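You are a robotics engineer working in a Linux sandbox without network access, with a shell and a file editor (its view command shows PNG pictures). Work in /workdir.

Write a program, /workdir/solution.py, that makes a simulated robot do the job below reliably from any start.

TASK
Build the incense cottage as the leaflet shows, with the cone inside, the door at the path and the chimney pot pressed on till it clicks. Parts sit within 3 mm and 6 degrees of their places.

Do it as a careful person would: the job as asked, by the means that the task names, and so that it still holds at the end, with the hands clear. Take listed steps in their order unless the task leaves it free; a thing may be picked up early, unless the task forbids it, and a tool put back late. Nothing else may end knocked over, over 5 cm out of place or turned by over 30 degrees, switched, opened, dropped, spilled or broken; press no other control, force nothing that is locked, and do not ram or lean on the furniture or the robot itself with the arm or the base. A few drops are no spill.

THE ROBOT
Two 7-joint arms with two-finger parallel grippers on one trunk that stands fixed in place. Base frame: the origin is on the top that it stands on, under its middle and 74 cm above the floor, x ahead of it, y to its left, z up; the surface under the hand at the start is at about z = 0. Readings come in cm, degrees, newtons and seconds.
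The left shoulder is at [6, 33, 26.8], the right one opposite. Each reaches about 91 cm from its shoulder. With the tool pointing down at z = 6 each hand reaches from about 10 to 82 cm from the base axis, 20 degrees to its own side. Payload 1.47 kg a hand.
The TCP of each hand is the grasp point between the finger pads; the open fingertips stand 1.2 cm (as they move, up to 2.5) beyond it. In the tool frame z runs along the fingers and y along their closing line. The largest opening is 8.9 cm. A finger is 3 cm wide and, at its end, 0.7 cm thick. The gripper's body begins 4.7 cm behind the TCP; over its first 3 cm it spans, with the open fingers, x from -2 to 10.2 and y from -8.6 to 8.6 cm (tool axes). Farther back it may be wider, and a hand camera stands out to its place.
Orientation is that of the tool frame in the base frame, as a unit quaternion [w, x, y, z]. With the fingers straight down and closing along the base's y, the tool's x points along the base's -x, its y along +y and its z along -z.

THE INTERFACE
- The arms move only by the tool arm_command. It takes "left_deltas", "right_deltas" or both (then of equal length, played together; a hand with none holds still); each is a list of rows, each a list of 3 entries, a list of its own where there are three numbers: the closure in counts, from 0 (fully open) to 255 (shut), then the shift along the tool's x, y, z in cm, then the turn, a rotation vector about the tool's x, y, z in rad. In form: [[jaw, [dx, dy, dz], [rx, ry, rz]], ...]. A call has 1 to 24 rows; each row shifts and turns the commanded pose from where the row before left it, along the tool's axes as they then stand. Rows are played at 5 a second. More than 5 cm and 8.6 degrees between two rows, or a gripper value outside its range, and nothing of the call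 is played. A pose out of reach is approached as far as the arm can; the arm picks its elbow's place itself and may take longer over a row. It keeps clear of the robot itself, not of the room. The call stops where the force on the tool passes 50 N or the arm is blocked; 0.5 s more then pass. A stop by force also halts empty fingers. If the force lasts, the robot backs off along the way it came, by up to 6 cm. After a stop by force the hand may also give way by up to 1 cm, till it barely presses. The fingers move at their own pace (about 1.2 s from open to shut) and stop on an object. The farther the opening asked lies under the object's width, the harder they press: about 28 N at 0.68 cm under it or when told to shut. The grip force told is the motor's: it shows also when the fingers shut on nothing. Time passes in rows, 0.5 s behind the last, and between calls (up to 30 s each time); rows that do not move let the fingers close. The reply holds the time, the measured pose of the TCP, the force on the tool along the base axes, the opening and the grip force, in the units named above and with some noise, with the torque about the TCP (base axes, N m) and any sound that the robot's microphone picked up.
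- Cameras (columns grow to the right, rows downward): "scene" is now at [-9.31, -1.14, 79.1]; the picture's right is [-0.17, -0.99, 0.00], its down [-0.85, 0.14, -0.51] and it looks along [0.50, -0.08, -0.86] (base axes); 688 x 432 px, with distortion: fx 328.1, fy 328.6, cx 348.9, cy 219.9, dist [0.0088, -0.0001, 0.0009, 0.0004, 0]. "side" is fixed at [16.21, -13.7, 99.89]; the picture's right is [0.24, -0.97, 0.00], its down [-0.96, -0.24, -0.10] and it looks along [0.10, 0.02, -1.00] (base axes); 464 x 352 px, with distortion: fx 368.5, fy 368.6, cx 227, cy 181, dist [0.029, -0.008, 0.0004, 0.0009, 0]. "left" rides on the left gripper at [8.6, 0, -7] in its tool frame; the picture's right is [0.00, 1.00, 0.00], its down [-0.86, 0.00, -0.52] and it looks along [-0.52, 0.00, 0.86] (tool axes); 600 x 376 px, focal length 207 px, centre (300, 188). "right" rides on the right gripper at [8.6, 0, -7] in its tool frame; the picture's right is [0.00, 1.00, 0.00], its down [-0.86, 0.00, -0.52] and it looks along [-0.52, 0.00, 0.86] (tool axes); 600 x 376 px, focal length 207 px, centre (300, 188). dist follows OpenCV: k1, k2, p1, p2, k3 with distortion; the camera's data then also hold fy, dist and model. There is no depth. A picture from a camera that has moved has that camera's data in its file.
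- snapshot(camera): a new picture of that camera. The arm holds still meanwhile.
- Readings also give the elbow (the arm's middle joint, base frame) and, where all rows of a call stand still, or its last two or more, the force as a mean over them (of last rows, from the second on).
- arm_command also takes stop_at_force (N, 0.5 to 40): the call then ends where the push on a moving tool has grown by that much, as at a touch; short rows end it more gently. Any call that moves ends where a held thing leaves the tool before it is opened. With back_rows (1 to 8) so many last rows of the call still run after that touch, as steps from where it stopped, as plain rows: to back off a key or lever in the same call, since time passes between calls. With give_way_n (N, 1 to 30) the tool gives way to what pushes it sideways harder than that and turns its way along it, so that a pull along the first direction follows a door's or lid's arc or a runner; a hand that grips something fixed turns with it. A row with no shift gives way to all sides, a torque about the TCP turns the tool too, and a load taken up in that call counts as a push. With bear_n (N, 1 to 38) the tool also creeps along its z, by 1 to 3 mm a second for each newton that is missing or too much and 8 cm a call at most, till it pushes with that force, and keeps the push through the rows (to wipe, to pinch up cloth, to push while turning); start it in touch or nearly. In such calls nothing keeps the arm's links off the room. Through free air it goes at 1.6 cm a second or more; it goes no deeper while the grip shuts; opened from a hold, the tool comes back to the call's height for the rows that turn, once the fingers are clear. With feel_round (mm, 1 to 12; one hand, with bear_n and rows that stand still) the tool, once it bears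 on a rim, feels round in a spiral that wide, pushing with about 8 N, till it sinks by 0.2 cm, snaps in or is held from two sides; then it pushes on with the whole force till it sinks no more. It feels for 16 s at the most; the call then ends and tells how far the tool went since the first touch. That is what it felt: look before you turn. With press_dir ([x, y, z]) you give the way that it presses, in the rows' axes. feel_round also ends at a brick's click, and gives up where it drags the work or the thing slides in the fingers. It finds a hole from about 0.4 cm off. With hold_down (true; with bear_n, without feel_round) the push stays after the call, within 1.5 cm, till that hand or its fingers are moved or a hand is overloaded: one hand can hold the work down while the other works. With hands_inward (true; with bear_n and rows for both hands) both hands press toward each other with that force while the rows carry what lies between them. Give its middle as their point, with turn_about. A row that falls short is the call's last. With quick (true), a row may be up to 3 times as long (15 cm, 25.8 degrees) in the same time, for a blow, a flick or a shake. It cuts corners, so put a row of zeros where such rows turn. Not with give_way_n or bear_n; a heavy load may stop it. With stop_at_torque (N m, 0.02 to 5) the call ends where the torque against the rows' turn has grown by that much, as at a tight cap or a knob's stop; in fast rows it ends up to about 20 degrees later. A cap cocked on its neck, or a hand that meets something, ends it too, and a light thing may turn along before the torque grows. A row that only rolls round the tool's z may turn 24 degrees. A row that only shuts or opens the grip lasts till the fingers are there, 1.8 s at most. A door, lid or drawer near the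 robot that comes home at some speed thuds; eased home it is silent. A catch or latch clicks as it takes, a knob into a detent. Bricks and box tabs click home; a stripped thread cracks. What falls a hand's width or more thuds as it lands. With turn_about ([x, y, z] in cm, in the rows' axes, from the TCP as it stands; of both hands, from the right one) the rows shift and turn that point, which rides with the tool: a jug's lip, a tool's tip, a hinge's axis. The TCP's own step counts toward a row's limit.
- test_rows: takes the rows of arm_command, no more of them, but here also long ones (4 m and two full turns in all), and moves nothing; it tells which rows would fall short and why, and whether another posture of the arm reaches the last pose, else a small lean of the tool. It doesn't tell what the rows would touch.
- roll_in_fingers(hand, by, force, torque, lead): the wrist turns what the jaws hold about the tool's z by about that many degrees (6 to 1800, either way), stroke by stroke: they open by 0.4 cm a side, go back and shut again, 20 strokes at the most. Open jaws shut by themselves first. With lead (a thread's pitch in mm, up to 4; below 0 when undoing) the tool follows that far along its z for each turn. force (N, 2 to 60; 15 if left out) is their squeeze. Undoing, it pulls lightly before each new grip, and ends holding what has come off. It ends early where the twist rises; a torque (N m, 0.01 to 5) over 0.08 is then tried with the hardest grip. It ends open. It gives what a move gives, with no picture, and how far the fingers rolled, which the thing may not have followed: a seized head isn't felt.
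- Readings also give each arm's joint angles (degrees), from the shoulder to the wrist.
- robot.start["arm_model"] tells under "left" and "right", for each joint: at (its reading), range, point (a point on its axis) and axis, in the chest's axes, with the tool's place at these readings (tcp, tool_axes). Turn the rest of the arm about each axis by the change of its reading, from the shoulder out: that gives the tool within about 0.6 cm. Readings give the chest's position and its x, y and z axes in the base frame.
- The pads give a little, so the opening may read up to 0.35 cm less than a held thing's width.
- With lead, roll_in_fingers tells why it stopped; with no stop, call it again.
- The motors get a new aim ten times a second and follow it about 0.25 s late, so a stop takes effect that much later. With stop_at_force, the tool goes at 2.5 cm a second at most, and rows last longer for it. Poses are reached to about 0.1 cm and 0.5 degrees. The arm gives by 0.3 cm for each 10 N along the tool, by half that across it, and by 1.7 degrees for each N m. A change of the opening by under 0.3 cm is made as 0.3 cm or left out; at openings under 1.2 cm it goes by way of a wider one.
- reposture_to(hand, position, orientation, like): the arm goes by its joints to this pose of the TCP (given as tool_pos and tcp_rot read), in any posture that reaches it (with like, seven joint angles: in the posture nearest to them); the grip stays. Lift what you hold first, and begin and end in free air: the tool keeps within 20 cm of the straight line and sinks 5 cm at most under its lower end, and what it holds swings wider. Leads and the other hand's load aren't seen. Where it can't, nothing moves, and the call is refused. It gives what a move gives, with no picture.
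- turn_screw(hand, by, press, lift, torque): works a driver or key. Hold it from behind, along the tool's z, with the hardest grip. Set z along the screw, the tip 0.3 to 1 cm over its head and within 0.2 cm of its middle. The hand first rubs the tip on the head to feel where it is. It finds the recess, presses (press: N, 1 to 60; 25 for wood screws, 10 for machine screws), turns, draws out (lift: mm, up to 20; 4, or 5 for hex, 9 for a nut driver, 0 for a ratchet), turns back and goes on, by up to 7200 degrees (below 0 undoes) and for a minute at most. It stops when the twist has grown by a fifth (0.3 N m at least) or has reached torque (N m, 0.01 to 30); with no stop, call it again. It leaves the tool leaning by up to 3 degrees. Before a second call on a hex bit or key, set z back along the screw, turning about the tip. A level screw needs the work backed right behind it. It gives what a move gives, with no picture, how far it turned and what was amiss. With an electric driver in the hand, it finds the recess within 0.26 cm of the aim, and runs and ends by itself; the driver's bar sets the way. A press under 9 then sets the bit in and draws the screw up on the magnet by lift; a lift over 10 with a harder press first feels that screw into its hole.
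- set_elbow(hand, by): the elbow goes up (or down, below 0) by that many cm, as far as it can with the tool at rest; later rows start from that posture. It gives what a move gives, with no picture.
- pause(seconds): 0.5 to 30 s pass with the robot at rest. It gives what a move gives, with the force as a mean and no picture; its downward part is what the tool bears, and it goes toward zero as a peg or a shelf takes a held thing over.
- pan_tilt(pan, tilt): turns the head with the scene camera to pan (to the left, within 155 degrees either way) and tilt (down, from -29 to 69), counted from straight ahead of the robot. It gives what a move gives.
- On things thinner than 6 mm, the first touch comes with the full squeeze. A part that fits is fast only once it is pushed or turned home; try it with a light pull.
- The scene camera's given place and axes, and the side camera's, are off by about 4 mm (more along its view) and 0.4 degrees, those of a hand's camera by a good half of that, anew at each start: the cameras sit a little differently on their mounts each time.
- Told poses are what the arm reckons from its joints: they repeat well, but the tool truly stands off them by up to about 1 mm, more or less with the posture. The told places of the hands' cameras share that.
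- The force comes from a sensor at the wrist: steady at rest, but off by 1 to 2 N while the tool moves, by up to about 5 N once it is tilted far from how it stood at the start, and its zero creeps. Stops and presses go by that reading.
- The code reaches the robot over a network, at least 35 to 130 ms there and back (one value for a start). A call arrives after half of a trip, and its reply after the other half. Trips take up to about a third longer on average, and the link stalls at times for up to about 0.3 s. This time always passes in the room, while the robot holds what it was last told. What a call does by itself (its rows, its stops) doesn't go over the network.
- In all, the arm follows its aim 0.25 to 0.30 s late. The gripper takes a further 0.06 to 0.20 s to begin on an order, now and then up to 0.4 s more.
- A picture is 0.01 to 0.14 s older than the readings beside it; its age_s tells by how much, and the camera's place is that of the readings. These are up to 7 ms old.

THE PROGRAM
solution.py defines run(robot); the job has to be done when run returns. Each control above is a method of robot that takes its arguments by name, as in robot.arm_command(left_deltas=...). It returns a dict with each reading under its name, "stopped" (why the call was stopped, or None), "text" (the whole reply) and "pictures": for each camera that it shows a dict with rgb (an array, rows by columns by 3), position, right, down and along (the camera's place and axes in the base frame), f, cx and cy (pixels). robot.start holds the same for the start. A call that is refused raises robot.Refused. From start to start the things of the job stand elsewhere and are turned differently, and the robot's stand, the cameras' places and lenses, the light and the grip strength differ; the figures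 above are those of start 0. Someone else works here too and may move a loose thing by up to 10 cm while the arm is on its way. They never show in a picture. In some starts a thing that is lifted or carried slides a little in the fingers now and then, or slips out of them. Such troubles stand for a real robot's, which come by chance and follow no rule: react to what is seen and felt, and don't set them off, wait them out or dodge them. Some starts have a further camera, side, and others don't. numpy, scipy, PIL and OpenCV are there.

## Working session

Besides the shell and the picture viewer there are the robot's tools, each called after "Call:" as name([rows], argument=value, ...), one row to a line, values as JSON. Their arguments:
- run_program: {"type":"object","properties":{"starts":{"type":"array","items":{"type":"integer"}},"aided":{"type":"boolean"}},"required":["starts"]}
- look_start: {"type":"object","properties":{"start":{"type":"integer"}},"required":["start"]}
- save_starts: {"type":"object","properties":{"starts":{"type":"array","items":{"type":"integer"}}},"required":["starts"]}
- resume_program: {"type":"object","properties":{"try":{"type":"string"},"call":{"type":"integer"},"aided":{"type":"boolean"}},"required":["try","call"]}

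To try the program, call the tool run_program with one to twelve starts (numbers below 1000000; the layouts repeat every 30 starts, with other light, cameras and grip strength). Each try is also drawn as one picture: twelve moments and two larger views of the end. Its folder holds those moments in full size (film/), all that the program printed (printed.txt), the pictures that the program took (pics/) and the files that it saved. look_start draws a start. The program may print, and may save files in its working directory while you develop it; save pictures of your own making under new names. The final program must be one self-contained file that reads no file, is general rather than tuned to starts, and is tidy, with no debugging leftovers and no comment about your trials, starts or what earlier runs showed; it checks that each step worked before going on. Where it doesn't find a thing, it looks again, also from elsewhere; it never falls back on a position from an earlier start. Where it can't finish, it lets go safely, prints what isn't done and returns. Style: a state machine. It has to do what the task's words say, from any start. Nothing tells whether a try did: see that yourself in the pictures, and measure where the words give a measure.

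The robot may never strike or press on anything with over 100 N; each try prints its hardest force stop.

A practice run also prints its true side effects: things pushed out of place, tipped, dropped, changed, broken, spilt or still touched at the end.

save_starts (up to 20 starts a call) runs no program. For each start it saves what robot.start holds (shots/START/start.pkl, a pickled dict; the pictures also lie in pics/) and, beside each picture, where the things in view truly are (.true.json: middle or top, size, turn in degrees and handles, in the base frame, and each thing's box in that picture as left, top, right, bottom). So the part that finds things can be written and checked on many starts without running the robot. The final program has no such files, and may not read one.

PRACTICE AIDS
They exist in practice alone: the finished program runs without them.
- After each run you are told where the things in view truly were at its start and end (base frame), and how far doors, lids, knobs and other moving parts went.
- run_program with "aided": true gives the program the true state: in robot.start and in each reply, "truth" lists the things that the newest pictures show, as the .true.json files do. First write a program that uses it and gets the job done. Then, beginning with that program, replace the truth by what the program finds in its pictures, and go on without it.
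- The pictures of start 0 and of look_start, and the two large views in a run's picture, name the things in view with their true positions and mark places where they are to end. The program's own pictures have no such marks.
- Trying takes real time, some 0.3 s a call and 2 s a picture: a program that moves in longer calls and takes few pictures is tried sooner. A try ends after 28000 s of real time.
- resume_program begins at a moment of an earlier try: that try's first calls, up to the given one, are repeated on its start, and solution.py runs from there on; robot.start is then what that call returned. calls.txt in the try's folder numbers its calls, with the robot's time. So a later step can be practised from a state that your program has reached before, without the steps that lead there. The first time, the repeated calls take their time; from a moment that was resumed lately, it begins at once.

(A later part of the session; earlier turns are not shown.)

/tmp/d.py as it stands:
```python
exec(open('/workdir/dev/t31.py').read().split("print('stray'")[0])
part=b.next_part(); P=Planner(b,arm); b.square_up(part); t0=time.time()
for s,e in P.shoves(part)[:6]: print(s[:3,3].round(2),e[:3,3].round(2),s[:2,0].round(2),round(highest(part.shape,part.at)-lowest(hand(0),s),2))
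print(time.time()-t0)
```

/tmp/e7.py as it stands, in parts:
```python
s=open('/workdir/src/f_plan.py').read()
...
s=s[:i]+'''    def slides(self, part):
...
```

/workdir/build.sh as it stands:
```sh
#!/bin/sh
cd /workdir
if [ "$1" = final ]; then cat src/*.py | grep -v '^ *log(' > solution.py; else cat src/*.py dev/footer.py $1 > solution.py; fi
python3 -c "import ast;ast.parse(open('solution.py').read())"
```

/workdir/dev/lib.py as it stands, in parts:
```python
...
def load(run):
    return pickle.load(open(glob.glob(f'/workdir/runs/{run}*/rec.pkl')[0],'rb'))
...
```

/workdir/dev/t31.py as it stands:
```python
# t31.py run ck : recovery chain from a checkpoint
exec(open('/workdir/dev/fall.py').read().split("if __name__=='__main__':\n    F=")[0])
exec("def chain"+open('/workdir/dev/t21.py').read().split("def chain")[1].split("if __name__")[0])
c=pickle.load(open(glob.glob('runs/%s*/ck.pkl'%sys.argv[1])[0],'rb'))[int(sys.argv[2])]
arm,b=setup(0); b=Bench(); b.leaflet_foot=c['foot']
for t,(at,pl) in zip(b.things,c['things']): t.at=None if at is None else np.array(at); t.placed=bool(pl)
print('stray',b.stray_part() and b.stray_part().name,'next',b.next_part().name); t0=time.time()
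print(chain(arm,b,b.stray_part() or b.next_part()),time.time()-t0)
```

```bash
cd /workdir && sed -i 's/t.placed=bool(pl)$/t.placed=bool(pl); t.clicked=t.placed and t.shape is POT/' dev/t31.py; timeout 100 python3 /tmp/d.py 045_start69 123; timeout 250 python3 dev/t18.py "range(30)" 12 2>&1 | tail -12; rm -rf src_v7; cp -r src src_v7; ./build.sh
```

```text
[ 34.12 -22.97   3.52] [ 43.78 -25.56   3.52] [ 1. -0.] -0.14
[ 32.76 -23.15   3.52] [ 42.42 -25.74   3.52] [-0. -1.] -0.15
[ 32.76 -23.15   3.52] [ 42.42 -25.74   3.52] [ 1. -0.] -0.15
[ 32.76 -23.15   3.52] [ 42.42 -25.74   3.52] [0.87 0.5 ] -0.15
[ 32.76 -23.15   3.52] [ 42.76 -23.15   3.52] [ 1. -0.] -0.15
[ 34.12 -22.97   3.52] [ 40.88 -24.78   3.52] [ 1. -0.] -0.14
1.6708135604858398
18 two-window wall 9/0°
19 burner cup 15/30°; two-window wall 9/0°
20 burner cup 17/30°; two-window wall 9/0°
21 two-window wall 9/0°
22 two-window wall 9/0°
23 two-window wall 9/0°; short fir 9/30°
24 two-window wall 9/15°
25 two-window wall 9/0°
26 two-window wall 9/0°
27 incense cone 8/30°; two-window wall 9/0°; short fir 11/30°
28 two-window wall 9/0°
29 two-window wall 9/15°
```

Call:
run_program(starts=[77,78,79,80,81,82,83,84,85,86], aided=true)

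```text
start 77: the program ran to its end; ended at 474 s after 280 calls; force stops 0; side effects: none; picture: runs/053_start77/film.png
truly, at the start (base frame, cm): cottage base middle [34.9, -10.8, 1.2], turned -97.0 degrees; door wall middle [35.6, 13.5, 4.9], turned -119.0 degrees; two-window wall middle [40.1, 10.9, 4.9], turned -119.0 degrees; end wall middle [39.1, -33.3, 4.9], turned -87.0 degrees; end wall middle [44.2, -33.0, 4.9], turned -87.0 degrees; tall fir middle [44.7, 8.4, 6.0], turned -119.0 degrees; short fir middle [33.9, -33.5, 4.5], turned -87.0 degrees; burner cup middle [19.6, 7.4, 1.1], turned 172.0 degrees; incense cone middle [21.6, -26.6, 1.7], turned 121.0 degrees; cottage roof middle [50.5, -8.0, 3.6], turned -90.0 degrees; chimney pot middle [49.3, -19.7, 1.3], turned 140.0 degrees; cottage leaflet middle [64.9, -12.0, 13.3], turned -90.0 degrees; wall rack middle [40.1, 10.9, 1.0], turned -119.0 degrees; mould divider middle [35.8, -53.5, 4.7], turned -90.0 degrees; mould divider middle [40.4, -53.5, 4.7], turned -90.0 degrees; mould divider middle [31.2, -53.5, 4.7], turned -90.0 degrees
truly, at the end (base frame, cm): cottage base middle [34.8, -10.8, 1.2], turned -97.0 degrees; door wall middle [33.1, -7.4, 5.3], turned -97.0 degrees; two-window wall middle [40.1, -8.3, 5.3], turned 83.0 degrees; end wall middle [37.1, -3.1, 5.3], turned 173.0 degrees; end wall middle [36.0, -12.5, 5.3], turned -6.0 degrees; tall fir middle [38.0, -18.1, 6.4], turned 86.0 degrees; short fir middle [31.5, -18.0, 4.9], turned -96.0 degrees; burner cup middle [36.6, -7.9, 2.6], turned -165.0 degrees; incense cone middle [36.6, -7.8, 4.7], turned -99.0 degrees; cottage roof middle [36.7, -7.7, 12.0], turned 83.0 degrees; chimney pot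 middle [36.7, -7.7, 15.9], turned 140.0 degrees; cottage leaflet middle [64.9, -12.0, 13.3], turned -90.0 degrees; vanity slab middle [36.0, 49.0, 1.0], turned -90.0 degrees; panel rack middle [39.0, -33.3, 1.0], turned -87.0 degrees; wall rack middle [40.1, 10.9, 1.0], turned -119.0 degrees
37:FELT [ 0.23 -0.02 -0.01]; snap | cpu 32 real 513

start 78: the program ran to its end; ended at 474 s after 276 calls; force stops 0; side effects: none; picture: runs/053_start78/film.png
truly, at the start (base frame, cm): cottage base middle [32.0, -12.3, 1.2], turned -95.0 degrees; door wall middle [30.0, 5.8, 4.9], turned -92.0 degrees; two-window wall middle [35.2, 5.6, 4.9], turned -92.0 degrees; end wall middle [33.5, -32.1, 4.9], turned -80.0 degrees; end wall middle [38.7, -31.2, 4.9], turned -80.0 degrees; tall fir middle [40.3, 5.5, 6.0], turned -92.0 degrees; short fir middle [28.4, -33.0, 4.5], turned -80.0 degrees; burner cup middle [27.7, 17.1, 1.1], turned -149.0 degrees; incense cone middle [14.1, -16.8, 1.7], turned 161.0 degrees; cottage roof middle [47.8, -9.0, 3.6], turned -92.0 degrees; chimney pot middle [45.7, -21.4, 1.3], turned -174.0 degrees; mould divider middle [40.4, -53.5, 4.7], turned -90.0 degrees; mould divider middle [35.8, -53.5, 4.7], turned -90.0 degrees; mould divider middle [31.2, -53.5, 4.7], turned -90.0 degrees; cottage leaflet middle [65.1, -9.2, 13.3], turned -90.0 degrees; mould divider middle [26.6, -53.5, 4.7], turned -90.0 degrees
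truly, at the end (base frame, cm): cottage base middle [32.0, -12.3, 1.2], turned -95.0 degrees; door wall middle [30.1, -8.9, 5.3], turned -94.0 degrees; two-window wall middle [37.2, -9.5, 5.3], turned 86.0 degrees; end wall middle [33.3, -14.0, 5.3], turned -4.0 degrees; end wall middle [34.0, -4.5, 5.3], turned -4.0 degrees; tall fir middle [35.5, -19.4, 6.4], turned 85.0 degrees; short fir middle [28.9, -19.7, 4.9], turned -94.0 degrees; burner cup middle [33.6, -9.2, 2.6], turned 49.0 degrees; incense cone middle [33.7, -9.2, 4.7], turned -99.0 degrees; cottage roof middle [33.7, -9.2, 12.0], turned 86.0 degrees; chimney pot middle [33.7, -9.2, 15.9], turned -10.0 degrees; panel rack middle [33.5, -32.1, 1.0], turned -80.0 degrees; vanity slab middle [36.0, 49.0, 1.0], turned -90.0 degrees; wall rack middle [35.2, 5.6, 1.0], turned -92.0 degrees; cottage leaflet middle [65.1, -9.2, 13.3], turned -90.0 degrees
snap | cpu 32 real 483

start 79: the program ran to its end; ended at 446 s after 276 calls; force stops 0; side effects: none; picture: runs/053_start79/film.png
truly, at the start (base frame, cm): cottage base middle [33.1, -11.0, 1.2], turned -101.0 degrees; door wall middle [26.6, 9.6, 4.9], turned -99.0 degrees; two-window wall middle [31.8, 8.8, 4.9], turned -99.0 degrees; end wall middle [34.4, -30.3, 4.9], turned -89.0 degrees; end wall middle [39.6, -30.2, 4.9], turned -89.0 degrees; tall fir middle [36.9, 8.0, 6.0], turned -99.0 degrees; short fir middle [29.2, -30.4, 4.5], turned -89.0 degrees; burner cup middle [12.6, -25.3, 1.1], turned 89.0 degrees; incense cone middle [15.1, -12.9, 1.7], turned 168.0 degrees; cottage roof middle [49.8, -7.0, 3.6], turned -96.0 degrees; chimney pot middle [49.4, -23.1, 1.3], turned 58.0 degrees; wall rack middle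 [31.8, 8.8, 1.0], turned -99.0 degrees; mould divider middle [40.4, -53.5, 4.7], turned -90.0 degrees; mould divider middle [35.8, -53.5, 4.7], turned -90.0 degrees; cottage leaflet middle [64.9, -12.0, 13.3], turned -90.0 degrees; mould divider middle [31.2, -53.5, 4.7], turned -90.0 degrees
truly, at the end (base frame, cm): cottage base middle [33.1, -11.0, 1.2], turned -101.0 degrees; door wall middle [31.5, -7.5, 5.3], turned -101.0 degrees; two-window wall middle [38.6, -8.8, 5.3], turned -100.0 degrees; end wall middle [36.0, -3.4, 5.3], turned 169.0 degrees; end wall middle [34.2, -12.8, 5.3], turned -10.0 degrees; tall fir middle [35.8, -18.5, 6.4], turned 79.0 degrees; short fir middle [29.2, -18.0, 4.9], turned -101.0 degrees; burner cup middle [35.1, -8.1, 2.6], turned -32.0 degrees; cottage roof middle [35.1, -8.1, 12.0], turned 79.0 degrees; chimney pot middle [35.1, -8.1, 15.9], turned -134.0 degrees; panel rack middle [34.4, -30.3, 1.0], turned -89.0 degrees; vanity slab middle [36.0, 49.0, 1.0], turned -90.0 degrees; cottage leaflet middle [64.9, -12.0, 13.3], turned -90.0 degrees; wall rack middle [31.7, 8.8, 1.0], turned -99.0 degrees
55:FELT [ 0.04 -0.03  0.02]; snap | cpu 32 real 465

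start 80: the program ran to its end; ended at 449 s after 280 calls; force stops 0; side effects: none; picture: runs/053_start80/film.png
truly, at the start (base frame, cm): cottage base middle [31.7, -26.0, 1.2], turned -90.0 degrees; door wall middle [30.3, -3.2, 4.9], turned -97.0 degrees; two-window wall middle [35.5, -3.8, 4.9], turned -97.0 degrees; end wall middle [34.1, -48.2, 4.9], turned -85.0 degrees; end wall middle [39.3, -47.7, 4.9], turned -85.0 degrees; tall fir middle [40.6, -4.5, 6.0], turned -97.0 degrees; short fir middle [29.0, -48.7, 4.5], turned -85.0 degrees; burner cup middle [8.3, -42.7, 1.1], turned -81.0 degrees; incense cone middle [19.3, -28.5, 1.7], turned -128.0 degrees; cottage roof middle [45.5, -23.0, 3.6], turned -90.0 degrees; chimney pot middle [43.4, -34.6, 1.3], turned 12.0 degrees; mould divider middle [35.4, -68.5, 4.7], turned -90.0 degrees; panel rack middle [34.1, -48.2, 1.0], turned -85.0 degrees; mould divider middle [30.8, -68.5, 4.7], turned -90.0 degrees; wall rack middle [35.5, -3.8, 1.0], turned -97.0 degrees; mould divider middle [26.2, -68.5, 4.7], turned -90.0 degrees
truly, at the end (base frame, cm): cottage base middle [31.7, -26.0, 1.2], turned -90.0 degrees; door wall middle [29.6, -22.7, 5.3], turned 90.0 degrees; two-window wall middle [36.7, -22.8, 5.3], turned 90.0 degrees; end wall middle [33.1, -27.5, 5.3], turned 0.0 degrees; end wall middle [33.2, -18.1, 5.3], turned 0.0 degrees; tall fir middle [35.7, -32.8, 6.4], turned 90.0 degrees; short fir middle [29.2, -33.6, 4.9], turned -91.0 degrees; burner cup middle [33.1, -22.7, 2.6], turned -101.0 degrees; incense cone middle [33.1, -22.7, 4.7], turned -8.0 degrees; cottage roof middle [33.1, -22.8, 12.0], turned 90.0 degrees; chimney pot middle [33.1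, -22.8, 15.9], turned 91.0 degrees; cottage leaflet middle [60.1, -27.7, 13.3], turned -89.0 degrees; panel rack middle [34.1, -48.2, 1.0], turned -84.0 degrees; wall rack middle [35.5, -3.8, 1.0], turned -97.0 degrees; vanity slab middle [31.0, 34.0, 1.0], turned -90.0 degrees
snap; 84:FELT [-0.1  -0.05  0.08] | cpu 31 real 473

start 81: the program ran to its end; ended at 468 s after 279 calls; force stops 0; side effects: none; picture: runs/053_start81/film.png
truly, at the start (base frame, cm): cottage base middle [35.4, -18.8, 1.2], turned -85.0 degrees; door wall middle [38.4, 4.1, 4.9], turned -87.0 degrees; two-window wall middle [43.6, 4.4, 4.9], turned -87.0 degrees; end wall middle [32.0, -38.3, 4.9], turned -89.0 degrees; end wall middle [37.2, -38.2, 4.9], turned -89.0 degrees; tall fir middle [48.8, 4.7, 6.0], turned -87.0 degrees; short fir middle [26.8, -38.4, 4.5], turned -89.0 degrees; burner cup middle [45.9, -40.6, 1.1], turned -89.0 degrees; incense cone middle [23.4, -20.5, 1.7], turned -135.0 degrees; cottage roof middle [50.5, -13.0, 3.6], turned -90.0 degrees; chimney pot middle [48.8, -32.1, 1.3], turned -47.0 degrees; wall rack middle [43.6, 4.4, 1.0], turned -87.0 degrees; cottage leaflet middle [64.9, -17.0, 13.3], turned -90.0 degrees; mould divider middle [40.4, -58.5, 4.7], turned -90.0 degrees; mould divider middle [35.8, -58.5, 4.7], turned -90.0 degrees; tumbler top middle [42.0, 19.0, 1.0], turned -90.0 degrees
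truly, at the end (base frame, cm): cottage base middle [35.3, -18.8, 1.2], turned -85.0 degrees; door wall middle [32.9, -15.8, 5.3], turned 94.0 degrees; two-window wall middle [40.0, -15.1, 5.3], turned 95.0 degrees; end wall middle [36.8, -20.2, 5.3], turned 5.0 degrees; end wall middle [36.1, -10.7, 5.3], turned -176.0 degrees; tall fir middle [39.9, -25.2, 6.4], turned -86.0 degrees; short fir middle [33.5, -26.6, 4.9], turned -86.0 degrees; burner cup middle [36.5, -15.5, 2.6], turned 95.0 degrees; incense cone middle [36.5, -15.4, 4.7], turned -135.0 degrees; cottage roof middle [36.5, -15.4, 12.0], turned 95.0 degrees; chimney pot middle [36.5, -15.4, 15.9], turned -48.0 degrees; panel rack middle [31.9, -38.3, 1.0], turned -89.0 degrees; cottage leaflet middle [64.9, -17.0, 13.3], turned -90.0 degrees; vanity slab middle [36.0, 44.0, 1.0], turned -90.0 degrees; wall rack middle [43.6, 4.4, 1.0], turned -87.0 degrees
46:FELT [ 0.14  0.1  -0.04]; 55:FELT [0.02 0.06 0.  ]; snap | cpu 33 real 499

start 82: the program ran to its end; ended at 458 s after 283 calls; force stops 0; side effects: none; picture: runs/053_start82/film.png
truly, at the start (base frame, cm): cottage base middle [32.7, -12.0, 1.2], turned -92.0 degrees; door wall middle [33.5, 9.7, 4.9], turned -73.0 degrees; two-window wall middle [38.5, 11.3, 4.9], turned -73.0 degrees; end wall middle [30.7, -31.0, 4.9], turned -81.0 degrees; end wall middle [35.9, -30.1, 4.9], turned -81.0 degrees; tall fir middle [43.5, 12.8, 6.0], turned -73.0 degrees; short fir middle [25.6, -31.8, 4.5], turned -81.0 degrees; burner cup middle [20.5, -16.1, 1.1], turned -62.0 degrees; incense cone middle [13.7, -2.8, 1.7], turned 155.0 degrees; cottage roof middle [48.2, -10.1, 3.6], turned -86.0 degrees; chimney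 pot middle [49.5, -22.8, 1.3], turned 111.0 degrees; mould divider middle [40.4, -53.5, 4.7], turned -90.0 degrees; mould divider middle [35.8, -53.5, 4.7], turned -90.0 degrees; mould divider middle [31.2, -53.5, 4.7], turned -90.0 degrees; divider rack middle [33.5, -53.5, 1.0], turned -90.0 degrees; panel rack middle [30.7, -31.0, 1.0], turned -81.0 degrees
truly, at the end (base frame, cm): cottage base middle [32.7, -12.0, 1.2], turned -92.0 degrees; door wall middle [30.7, -8.7, 5.3], turned 88.0 degrees; two-window wall middle [37.8, -8.9, 5.3], turned 88.0 degrees; end wall middle [34.1, -13.5, 5.3], turned -2.0 degrees; end wall middle [34.4, -4.0, 5.3], turned 178.0 degrees; tall fir middle [36.5, -18.9, 6.4], turned -92.0 degrees; short fir middle [30.0, -19.5, 4.9], turned 88.0 degrees; burner cup middle [34.2, -8.8, 2.6], turned -62.0 degrees; cottage roof middle [34.3, -8.7, 12.0], turned 88.0 degrees; chimney pot middle [34.3, -8.7, 15.9], turned 129.0 degrees; panel rack middle [30.7, -31.0, 1.0], turned -81.0 degrees; vanity slab middle [36.0, 49.0, 1.0], turned -90.0 degrees; cottage leaflet middle [64.7, -9.1, 13.3], turned -91.0 degrees; wall rack middle [38.5, 11.3, 1.0], turned -73.0 degrees
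snap; 85:ELBOW 34.99 [29.43, -22.83, 11.73]; 85:SET elbow [1.11, -62.3, 24.4]; 87:ELBOW 24.42 [30.0, -19.88, 10.2]; 87:FELT [-0.06  0.06  0.19]; 88:ELBOW 24.0 [29.94, -19.91, 8.14]; 89:ELBOW 30.11 [27.05, -19.8, 15.82]; 89:SET elbow [-0.21, -51.1, 49.59] | cpu 32 real 480

start 83: the program ran to its end; ended at 452 s after 279 calls; force stops 0; side effects: none; picture: runs/053_start83/film.png
truly, at the start (base frame, cm): cottage base middle [34.2, -12.9, 1.2], turned -84.0 degrees; door wall middle [27.7, 11.8, 4.9], turned -108.0 degrees; two-window wall middle [32.6, 10.1, 4.9], turned -108.0 degrees; end wall middle [28.0, -32.2, 4.9], turned -83.0 degrees; end wall middle [33.1, -31.6, 4.9], turned -83.0 degrees; tall fir middle [37.5, 8.5, 6.0], turned -108.0 degrees; short fir middle [22.8, -32.9, 4.5], turned -83.0 degrees; burner cup middle [19.8, -1.4, 1.1], turned -25.0 degrees; incense cone middle [14.8, -18.2, 1.7], turned 26.0 degrees; cottage roof middle [50.2, -8.8, 3.6], turned -87.0 degrees; chimney pot middle [47.3, -26.5, 1.3], turned 140.0 degrees; cottage leaflet middle [64.9, -12.0, 13.3], turned -90.0 degrees; wall rack middle [32.6, 10.1, 1.0], turned -108.0 degrees; mould divider middle [35.8, -53.5, 4.7], turned -90.0 degrees; mould divider middle [31.2, -53.5, 4.7], turned -90.0 degrees; mould divider middle [40.4, -53.5, 4.7], turned -90.0 degrees
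truly, at the end (base frame, cm): cottage base middle [34.2, -12.9, 1.2], turned -84.0 degrees; door wall middle [31.8, -9.9, 5.3], turned 96.0 degrees; two-window wall middle [38.8, -9.1, 5.3], turned 96.0 degrees; end wall middle [35.8, -14.3, 5.3], turned 6.0 degrees; end wall middle [34.7, -4.9, 5.3], turned -174.0 degrees; tall fir middle [39.0, -19.2, 6.4], turned 96.0 degrees; short fir middle [32.5, -20.7, 4.9], turned -83.0 degrees; burner cup middle [35.3, -9.6, 2.6], turned -25.0 degrees; incense cone middle [35.2, -9.5, 4.7], turned 105.0 degrees; cottage roof middle [35.3, -9.5, 12.0], turned 96.0 degrees; chimney pot middle [35.3, -9.5, 15.9], turned 140.0 degrees; panel rack middle [27.9, -32.2, 1.0], turned -83.0 degrees; vanity slab middle [36.0, 49.0, 1.0], turned -90.0 degrees; cottage leaflet middle [64.9, -12.0, 13.3], turned -90.0 degrees; wall rack middle [32.6, 10.1, 1.0], turned -108.0 degrees
snap | cpu 35 real 482

start 84: the program ran to its end; ended at 695 s after 395 calls; force stops 0; side effects: none; picture: runs/053_start84/film.png
truly, at the start (base frame, cm): cottage base middle [33.4, -22.0, 1.2], turned -96.0 degrees; door wall middle [29.6, 0.6, 4.9], turned -114.0 degrees; two-window wall middle [34.3, -1.4, 4.9], turned -114.0 degrees; end wall middle [35.4, -42.5, 4.9], turned -86.0 degrees; end wall middle [40.6, -42.1, 4.9], turned -86.0 degrees; tall fir middle [39.1, -3.5, 6.0], turned -114.0 degrees; short fir middle [30.2, -42.8, 4.5], turned -86.0 degrees; burner cup middle [51.7, -2.0, 1.1], turned -106.0 degrees; incense cone middle [20.6, -19.3, 1.7], turned -142.0 degrees; cottage roof middle [50.5, -18.0, 3.6], turned -90.0 degrees; chimney pot middle [49.6, -34.4, 1.3], turned -85.0 degrees; wall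 rack middle [34.3, -1.4, 1.0], turned -114.0 degrees; cottage leaflet middle [64.9, -22.0, 13.3], turned -90.0 degrees; mould divider middle [35.8, -63.5, 4.7], turned -90.0 degrees; mould divider middle [40.4, -63.5, 4.7], turned -90.0 degrees; mould divider middle [31.2, -63.5, 4.7], turned -90.0 degrees
truly, at the end (base frame, cm): cottage base middle [33.4, -22.0, 1.2], turned -96.0 degrees; door wall middle [31.7, -18.6, 5.3], turned 84.0 degrees; two-window wall middle [38.7, -19.3, 5.3], turned 84.0 degrees; end wall middle [35.7, -14.2, 5.3], turned 174.0 degrees; end wall middle [34.6, -23.6, 5.3], turned -6.0 degrees; tall fir middle [36.7, -29.1, 6.4], turned 84.0 degrees; short fir middle [30.2, -29.3, 4.9], turned -96.0 degrees; burner cup middle [35.2, -19.0, 2.6], turned 11.0 degrees; incense cone middle [35.2, -18.9, 4.7], turned 37.0 degrees; cottage roof middle [35.3, -19.0, 12.0], turned 84.0 degrees; chimney pot middle [35.3, -19.0, 15.9], turned 86.0 degrees; panel rack middle [35.4, -42.5, 1.0], turned -86.0 degrees; cottage leaflet middle [64.9, -22.0, 13.3], turned -90.0 degrees; wall rack middle [34.3, -1.4, 1.0], turned -114.0 degrees; vanity slab middle [36.0, 39.0, 1.0], turned -90.0 degrees
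17:STOP  the held thing left the tool; the comm; 17:TRAVEL FAILED stopped in row 5 (right hand):; 18:lost incense c; 18:LOST incense cone [ 22.96 -19.24   8.98]; 19:survey incense c; 21:examine incense c; 31:examine incense c; 41:examine incense c; 74:FELT [ 0.11 -0.03 -0.  ]; 83:FELT [-0.15 -0.    0.08]; snap; 121:FELT [0.31 0.38 0.05] | cpu 57 real 692

start 85: the program ran to its end; ended at 442 s after 274 calls; force stops 0; side effects: none; picture: runs/053_start85/film.png
truly, at the start (base frame, cm): cottage base middle [30.9, -13.0, 1.2], turned -93.0 degrees; door wall middle [28.9, 6.1, 4.9], turned -92.0 degrees; two-window wall middle [34.1, 5.9, 4.9], turned -92.0 degrees; end wall middle [29.9, -33.9, 4.9], turned -92.0 degrees; end wall middle [35.1, -34.1, 4.9], turned -92.0 degrees; tall fir middle [39.3, 5.8, 6.0], turned -92.0 degrees; short fir middle [24.7, -33.7, 4.5], turned -92.0 degrees; burner cup middle [12.8, -14.1, 1.1], turned 169.0 degrees; incense cone middle [20.2, -25.1, 1.7], turned 175.0 degrees; cottage roof middle [45.1, -11.4, 3.6], turned -88.0 degrees; chimney pot middle [43.1, -23.4, 1.3], turned -62.0 degrees; cottage leaflet middle [59.9, -12.0, 13.3], turned -90.0 degrees; mould divider middle [35.4, -53.5, 4.7], turned -90.0 degrees; mould divider middle [30.8, -53.5, 4.7], turned -90.0 degrees; mould divider middle [26.2, -53.5, 4.7], turned -90.0 degrees; wall rack middle [34.1, 5.9, 1.0], turned -92.0 degrees
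truly, at the end (base frame, cm): cottage base middle [30.9, -13.0, 1.2], turned -93.0 degrees; door wall middle [28.9, -9.7, 5.3], turned -93.0 degrees; two-window wall middle [36.0, -10.0, 5.3], turned 88.0 degrees; end wall middle [32.7, -5.1, 5.3], turned -2.0 degrees; end wall middle [32.2, -14.6, 5.3], turned -3.0 degrees; tall fir middle [34.6, -19.9, 6.4], turned 86.0 degrees; short fir middle [28.0, -20.5, 4.9], turned 88.0 degrees; burner cup middle [32.5, -9.9, 2.6], turned 149.0 degrees; incense cone middle [32.6, -9.9, 4.7], turned -44.0 degrees; cottage roof middle [32.4, -9.8, 12.0], turned 87.0 degrees; chimney pot middle [32.4, -9.8, 15.9], turned -62.0 degrees; vanity slab middle [31.0, 49.0, 1.0], turned -90.0 degrees; cottage leaflet middle [59.9, -12.0, 13.3], turned -90.0 degrees; panel rack middle [29.9, -33.9, 1.0], turned -92.0 degrees; wall rack middle [34.1, 5.9, 1.0], turned -92.0 degrees; cotton jar middle [32.0, 32.5, 2.5], turned -90.0 degrees
snap | cpu 30 real 457

start 86: the program ran to its end; ended at 509 s after 300 calls; force stops 0; side effects: none; picture: runs/053_start86/film.png
truly, at the start (base frame, cm): cottage base middle [36.8, -11.6, 1.2], turned -90.0 degrees; door wall middle [38.9, 12.5, 4.9], turned -118.0 degrees; two-window wall middle [43.5, 10.1, 4.9], turned -118.0 degrees; end wall middle [29.3, -29.5, 4.9], turned -87.0 degrees; end wall middle [34.5, -29.2, 4.9], turned -87.0 degrees; tall fir middle [48.1, 7.6, 6.0], turned -118.0 degrees; short fir middle [24.1, -29.8, 4.5], turned -87.0 degrees; burner cup middle [18.6, -13.0, 1.1], turned 141.0 degrees; incense cone middle [26.3, -8.6, 1.7], turned 98.0 degrees; cottage roof middle [50.5, -8.0, 3.6], turned -90.0 degrees; chimney pot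 middle [41.7, -28.0, 1.3], turned -158.0 degrees; mould divider middle [40.4, -53.5, 4.7], turned -90.0 degrees; mould divider middle [35.8, -53.5, 4.7], turned -90.0 degrees; cottage leaflet middle [64.9, -12.0, 13.3], turned -90.0 degrees; mould divider middle [31.2, -53.5, 4.7], turned -90.0 degrees; wall rack middle [43.5, 10.1, 1.0], turned -118.0 degrees
truly, at the end (base frame, cm): cottage base middle [36.8, -11.6, 1.2], turned -90.0 degrees; door wall middle [34.6, -8.4, 5.3], turned 90.0 degrees; two-window wall middle [41.7, -8.4, 5.3], turned 90.0 degrees; end wall middle [38.1, -13.2, 5.3], turned 0.0 degrees; end wall middle [38.1, -3.6, 5.3], turned 0.0 degrees; tall fir middle [40.9, -18.4, 6.4], turned 90.0 degrees; short fir middle [34.4, -19.2, 4.9], turned 90.0 degrees; burner cup middle [38.2, -8.5, 2.6], turned 164.0 degrees; incense cone middle [38.2, -8.4, 4.7], turned 98.0 degrees; cottage roof middle [38.2, -8.4, 12.0], turned 90.0 degrees; chimney pot middle [38.2, -8.4, 15.9], turned 119.0 degrees; cottage leaflet middle [64.9, -12.0, 13.3], turned -90.0 degrees; panel rack middle [29.2, -29.5, 1.0], turned -87.0 degrees; vanity slab middle [36.0, 49.0, 1.0], turned -90.0 degrees; wall rack middle [43.5, 10.1, 1.0], turned -118.0 degrees
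7:TAKE FAILED None None; 8:survey burner cu; 60:FELT [ 0.15 -0.01  0.13]; snap | cpu 35 real 541
```

```bash
cd /workdir && python3 dev/chk.py 053
```

```text
053_start77 worst 0.15 pot 15.9 []
053_start78 worst 0.11 pot 15.9 []
053_start79 worst 0.11 pot 15.9 []
053_start80 worst 0.11 pot 15.9 []
053_start81 worst 0.12 pot 15.9 []
053_start82 worst 0.18 pot 15.9 []
053_start83 worst 0.12 pot 15.9 []
053_start84 worst 0.18 pot 15.9 []
053_start85 worst 0.14 pot 15.9 []
053_start86 worst 0.11 pot 15.9 []
```

```bash
cd /workdir && python3 - <<'EOF'
import glob,json,pickle
for f in sorted(glob.glob('runs/053*/rec.pkl')):
    R=pickle.load(open(f,'rb')); s=[]
    for d in R:
        for t in d['truth'] or []:
            if t['name']=='cottage leaflet' and (not s or s[-1][1]!=t['centre']): s.append((d['ck'],t['centre']))
    print(f[5:16],s)
EOF
grep -h "insert short\|FELT" runs/053*/log.txt | grep -B1 FELT | grep -v "^--" | paste - - | cut -c1-100; sed -n '/^#84 /,/^#90 /p' runs/053_start82/log.txt | cut -c1-130 | head -20
```

```text
053_start77 [(1, [64.9, -12.0, 13.3])]
053_start78 [(1, [65.1, -9.2, 13.3])]
053_start79 [(1, [64.9, -12.0, 13.3])]
053_start80 [(1, [60.1, -27.7, 13.3])]
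053_start81 [(1, [64.9, -17.0, 13.3])]
053_start82 [(1, [64.7, -9.1, 13.3])]
053_start83 [(1, [64.9, -12.0, 13.3])]
053_start84 [(1, [64.9, -22.0, 13.3])]
053_start85 [(1, [59.9, -12.0, 13.3])]
053_start86 [(1, [64.9, -12.0, 13.3])]
    insert short [ 0.01 -0.05  0.62] []	    FELT [ 0.23 -0.02 -0.01]
    insert short [-0.04  0.01  0.71] []	    FELT [ 0.04 -0.03  0.02]
    insert short [ 0.02 -0.07  0.81] []	    FELT [-0.1  -0.05  0.08]
    insert short [ 0.01 -0.04  0.65] []	    FELT [ 0.14  0.1  -0.04]
    insert short [ 0.  -0.   0.7] []	    FELT [0.02 0.06 0.  ]
    insert short [-0.09 -0.03  0.82] []	    FELT [-0.06  0.06  0.19]
    insert short [-0.04 -0.06  0.74] []	    FELT [ 0.11 -0.03 -0.  ]
    insert short [ 0.03 -0.01  0.7 ] []	    FELT [-0.15 -0.    0.08]
    insert short [ 0.03 -0.01  0.68] []	    FELT [0.31 0.38 0.05]
    insert short [-0.05  0.01  0.75] []	    FELT [ 0.15 -0.01  0.13]
#84 372s/397/27 take short fir right
    picture 49 ([25.6, -31.8, 4.5], -81.0, 0, 'in tool', [1.29, 0.0, 2.79])
    refit short fir 0.83 [ 0.   -0.05 -0.06] 0.1
    gripped 0.92 [0.6, 0.1, 0.0] [-0.021 -0.028  0.086]
#85 380s/403/27 carry short fir right
    ELBOW 34.99 [29.43, -22.83, 11.73]
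    SET elbow [1.11, -62.3, 24.4]
#86 389s/414/27 align short fir right
    picture 50 ([30.0, -19.4, 7.1], 88.0, 3, 'in tool', [1.27, 0.03, 2.95])
    refit base 0.85 [-0.03 -0.02 -0.1 ] 0.0
    in hand 0.93 [ 0.    0.05 -0.03] [ 0.1  0.  -0.1]
#87 389s/415/28 insert short fir right
    ELBOW 24.42 [30.0, -19.88, 10.2]
    insert short [-0.09 -0.03  0.82] []
    FELT [-0.06  0.06  0.19]
#88 397s/427/28 release short fir right
    ELBOW 24.0 [29.94, -19.91, 8.14]
#89 400s/429/28 verify short fir right
    picture 51 ([30.0, -19.5, 4.9], 88.0, 0, 'in tool', [4.02, -0.05, 8.03])
    ELBOW 30.11 [27.05, -19.8, 15.82]
```

```bash
cd /workdir && ./build.sh final && wc solution.py && awk 'length>120{print FILENAME": "FNR": "$0}' src/*.py | grep -v "log(" ; python3 -m pyflakes solution.py 2>&1 | head; cat src/a_geom.py | head -60; python3 - <<'EOF'
import ast,re
s=open('/workdir/solution.py').read(); t=ast.parse(s)
names=set()
for n in ast.walk(t):
    if isinstance(n,(ast.FunctionDef,ast.ClassDef)): names.add(n.name)
    if isinstance(n,ast.Name) and isinstance(n.ctx,ast.Store): names.add(n.id)
    if isinstance(n,ast.Attribute) and isinstance(n.ctx,ast.Store): names.add(n.attr)
    if isinstance(n,ast.alias): names.add(n.asname or n.name)
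print([n for n in names if len(re.findall(r'\b%s\b'%n,s))<2])
EOF
```

```text
 2005 12258 97626 solution.py
src/c_vision.py: 347:         """Those of the points where the shape's middle may be: near its colour, and neither in a thing nor in mid-air."""
src/e_bench.py: 264:         guesses = [goal @ step for k in (-1, 0, 1) for step in (pose(0.5 * Z, rot(Y, 15 * k)), pose(turn=rot(X, 10 * k)))]
src/e_bench.py: 274:         The cup lies hidden round the cone. A roof that sits well vouches for all under it, and for a pot that has clicked.
src/e_bench.py: 297:                    for part in self.parts if part.shape in TABS and part.at is not None and part.upright and not part.placed
src/e_bench.py: 299:         votes = [sum(distance < 1 and angle < 20 for distance, angle in (apart(a, b) for b in guesses)) for a in guesses]
src/e_bench.py: 300:         score, at = judge(pictures, rack.shape, [g for g, v in zip(guesses, votes) if v == max(votes)], self.known(), UPRIGHT)
src/f_plan.py: 9: HOLDS = {WINDOW_WALL: [(90, 8.4, 4.3, 0.45), (0, THICK, 5.0, 4.2)], DOOR_WALL: [(90, 8.4, 4.3, 0.45), (0, THICK, 5.0, 4.2)],
src/f_plan.py: 239:         """A plan for a part: straight to its seat, if it is its turn; else to where it stands, or at least lies handier."""
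src/g_task.py: 127:         return pose(carry(tool, (tip_reach(self.arm.opening) - 0.8) * Z), np.column_stack([np.cross(across, Z), across, Z]))
src/g_task.py: 239:         if pictures and part.near_seat and self.bench.refit(self.bench.base, pictures) and self.bench.check_seat(part, pictures):
src/g_task.py: 260:         back = thin_way(self.planner.way(over, self.place(self.seat.entry[0]), self.grasp.width, (part, self.in_hand), False))
src/g_task.py: 350:         return self.survey if self.again("carry", 3) else self.give_up(f"the {self.part.name} could not be brought over")
src/g_task.py: 444:         top = pose(carry(part.at, (POT.corners[:, 2].max() + tip_reach(0)) * Z), pointing_down(yaw_and_lean(arm.aim)[0]))
python3.13: No module named pyflakes
"""Build the incense cottage with the right arm, guided by its hand camera and its force sensor.

Each part is found by fitting a model of it to the pictures, gripped, measured again in the fingers,
lowered into its seat by feel, and then checked from two sides. A part that has been moved or has
slipped out is searched for, stood up if need be, and fitted anew. The state machine is Builder.
"""

import collections
import contextlib
import functools
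import itertools
import re

import cv2
import numpy as np
from scipy.spatial import ConvexHull
from scipy.spatial.transform import Rotation

# ------------------------------------------------------------------ geometry
# Lengths are in cm, angles in degrees; a pose is a 4 x 4 matrix.

X, Y, Z = np.eye(3)


def pose(place=(0, 0, 0), turn=None):
    out = np.eye(4)
    out[:3, 3] = place
    if turn is not None:
        out[:3, :3] = turn
    return out


def rot(axis, degrees):
    return Rotation.from_rotvec(np.asarray(axis, float) * np.radians(degrees)).as_matrix()


def flat(x, y, z, yaw):
    return pose((x, y, z), rot(Z, yaw))


def shifted(at, by):
    return pose(at[:3, 3] + by, at[:3, :3])


def inverse(at):
    return pose(-at[:3, :3].T @ at[:3, 3], at[:3, :3].T)


def carry(at, points):
    return np.asarray(points, float) @ at[:3, :3].T + at[:3, 3]


def rotvec(turn):
    return Rotation.from_matrix(turn).as_rotvec()


def twist(six):
    """The pose of a shift (cm) and a rotation vector (rad)."""
    return pose(six[:3], Rotation.from_rotvec(six[3:]).as_matrix())

['wrap']
```

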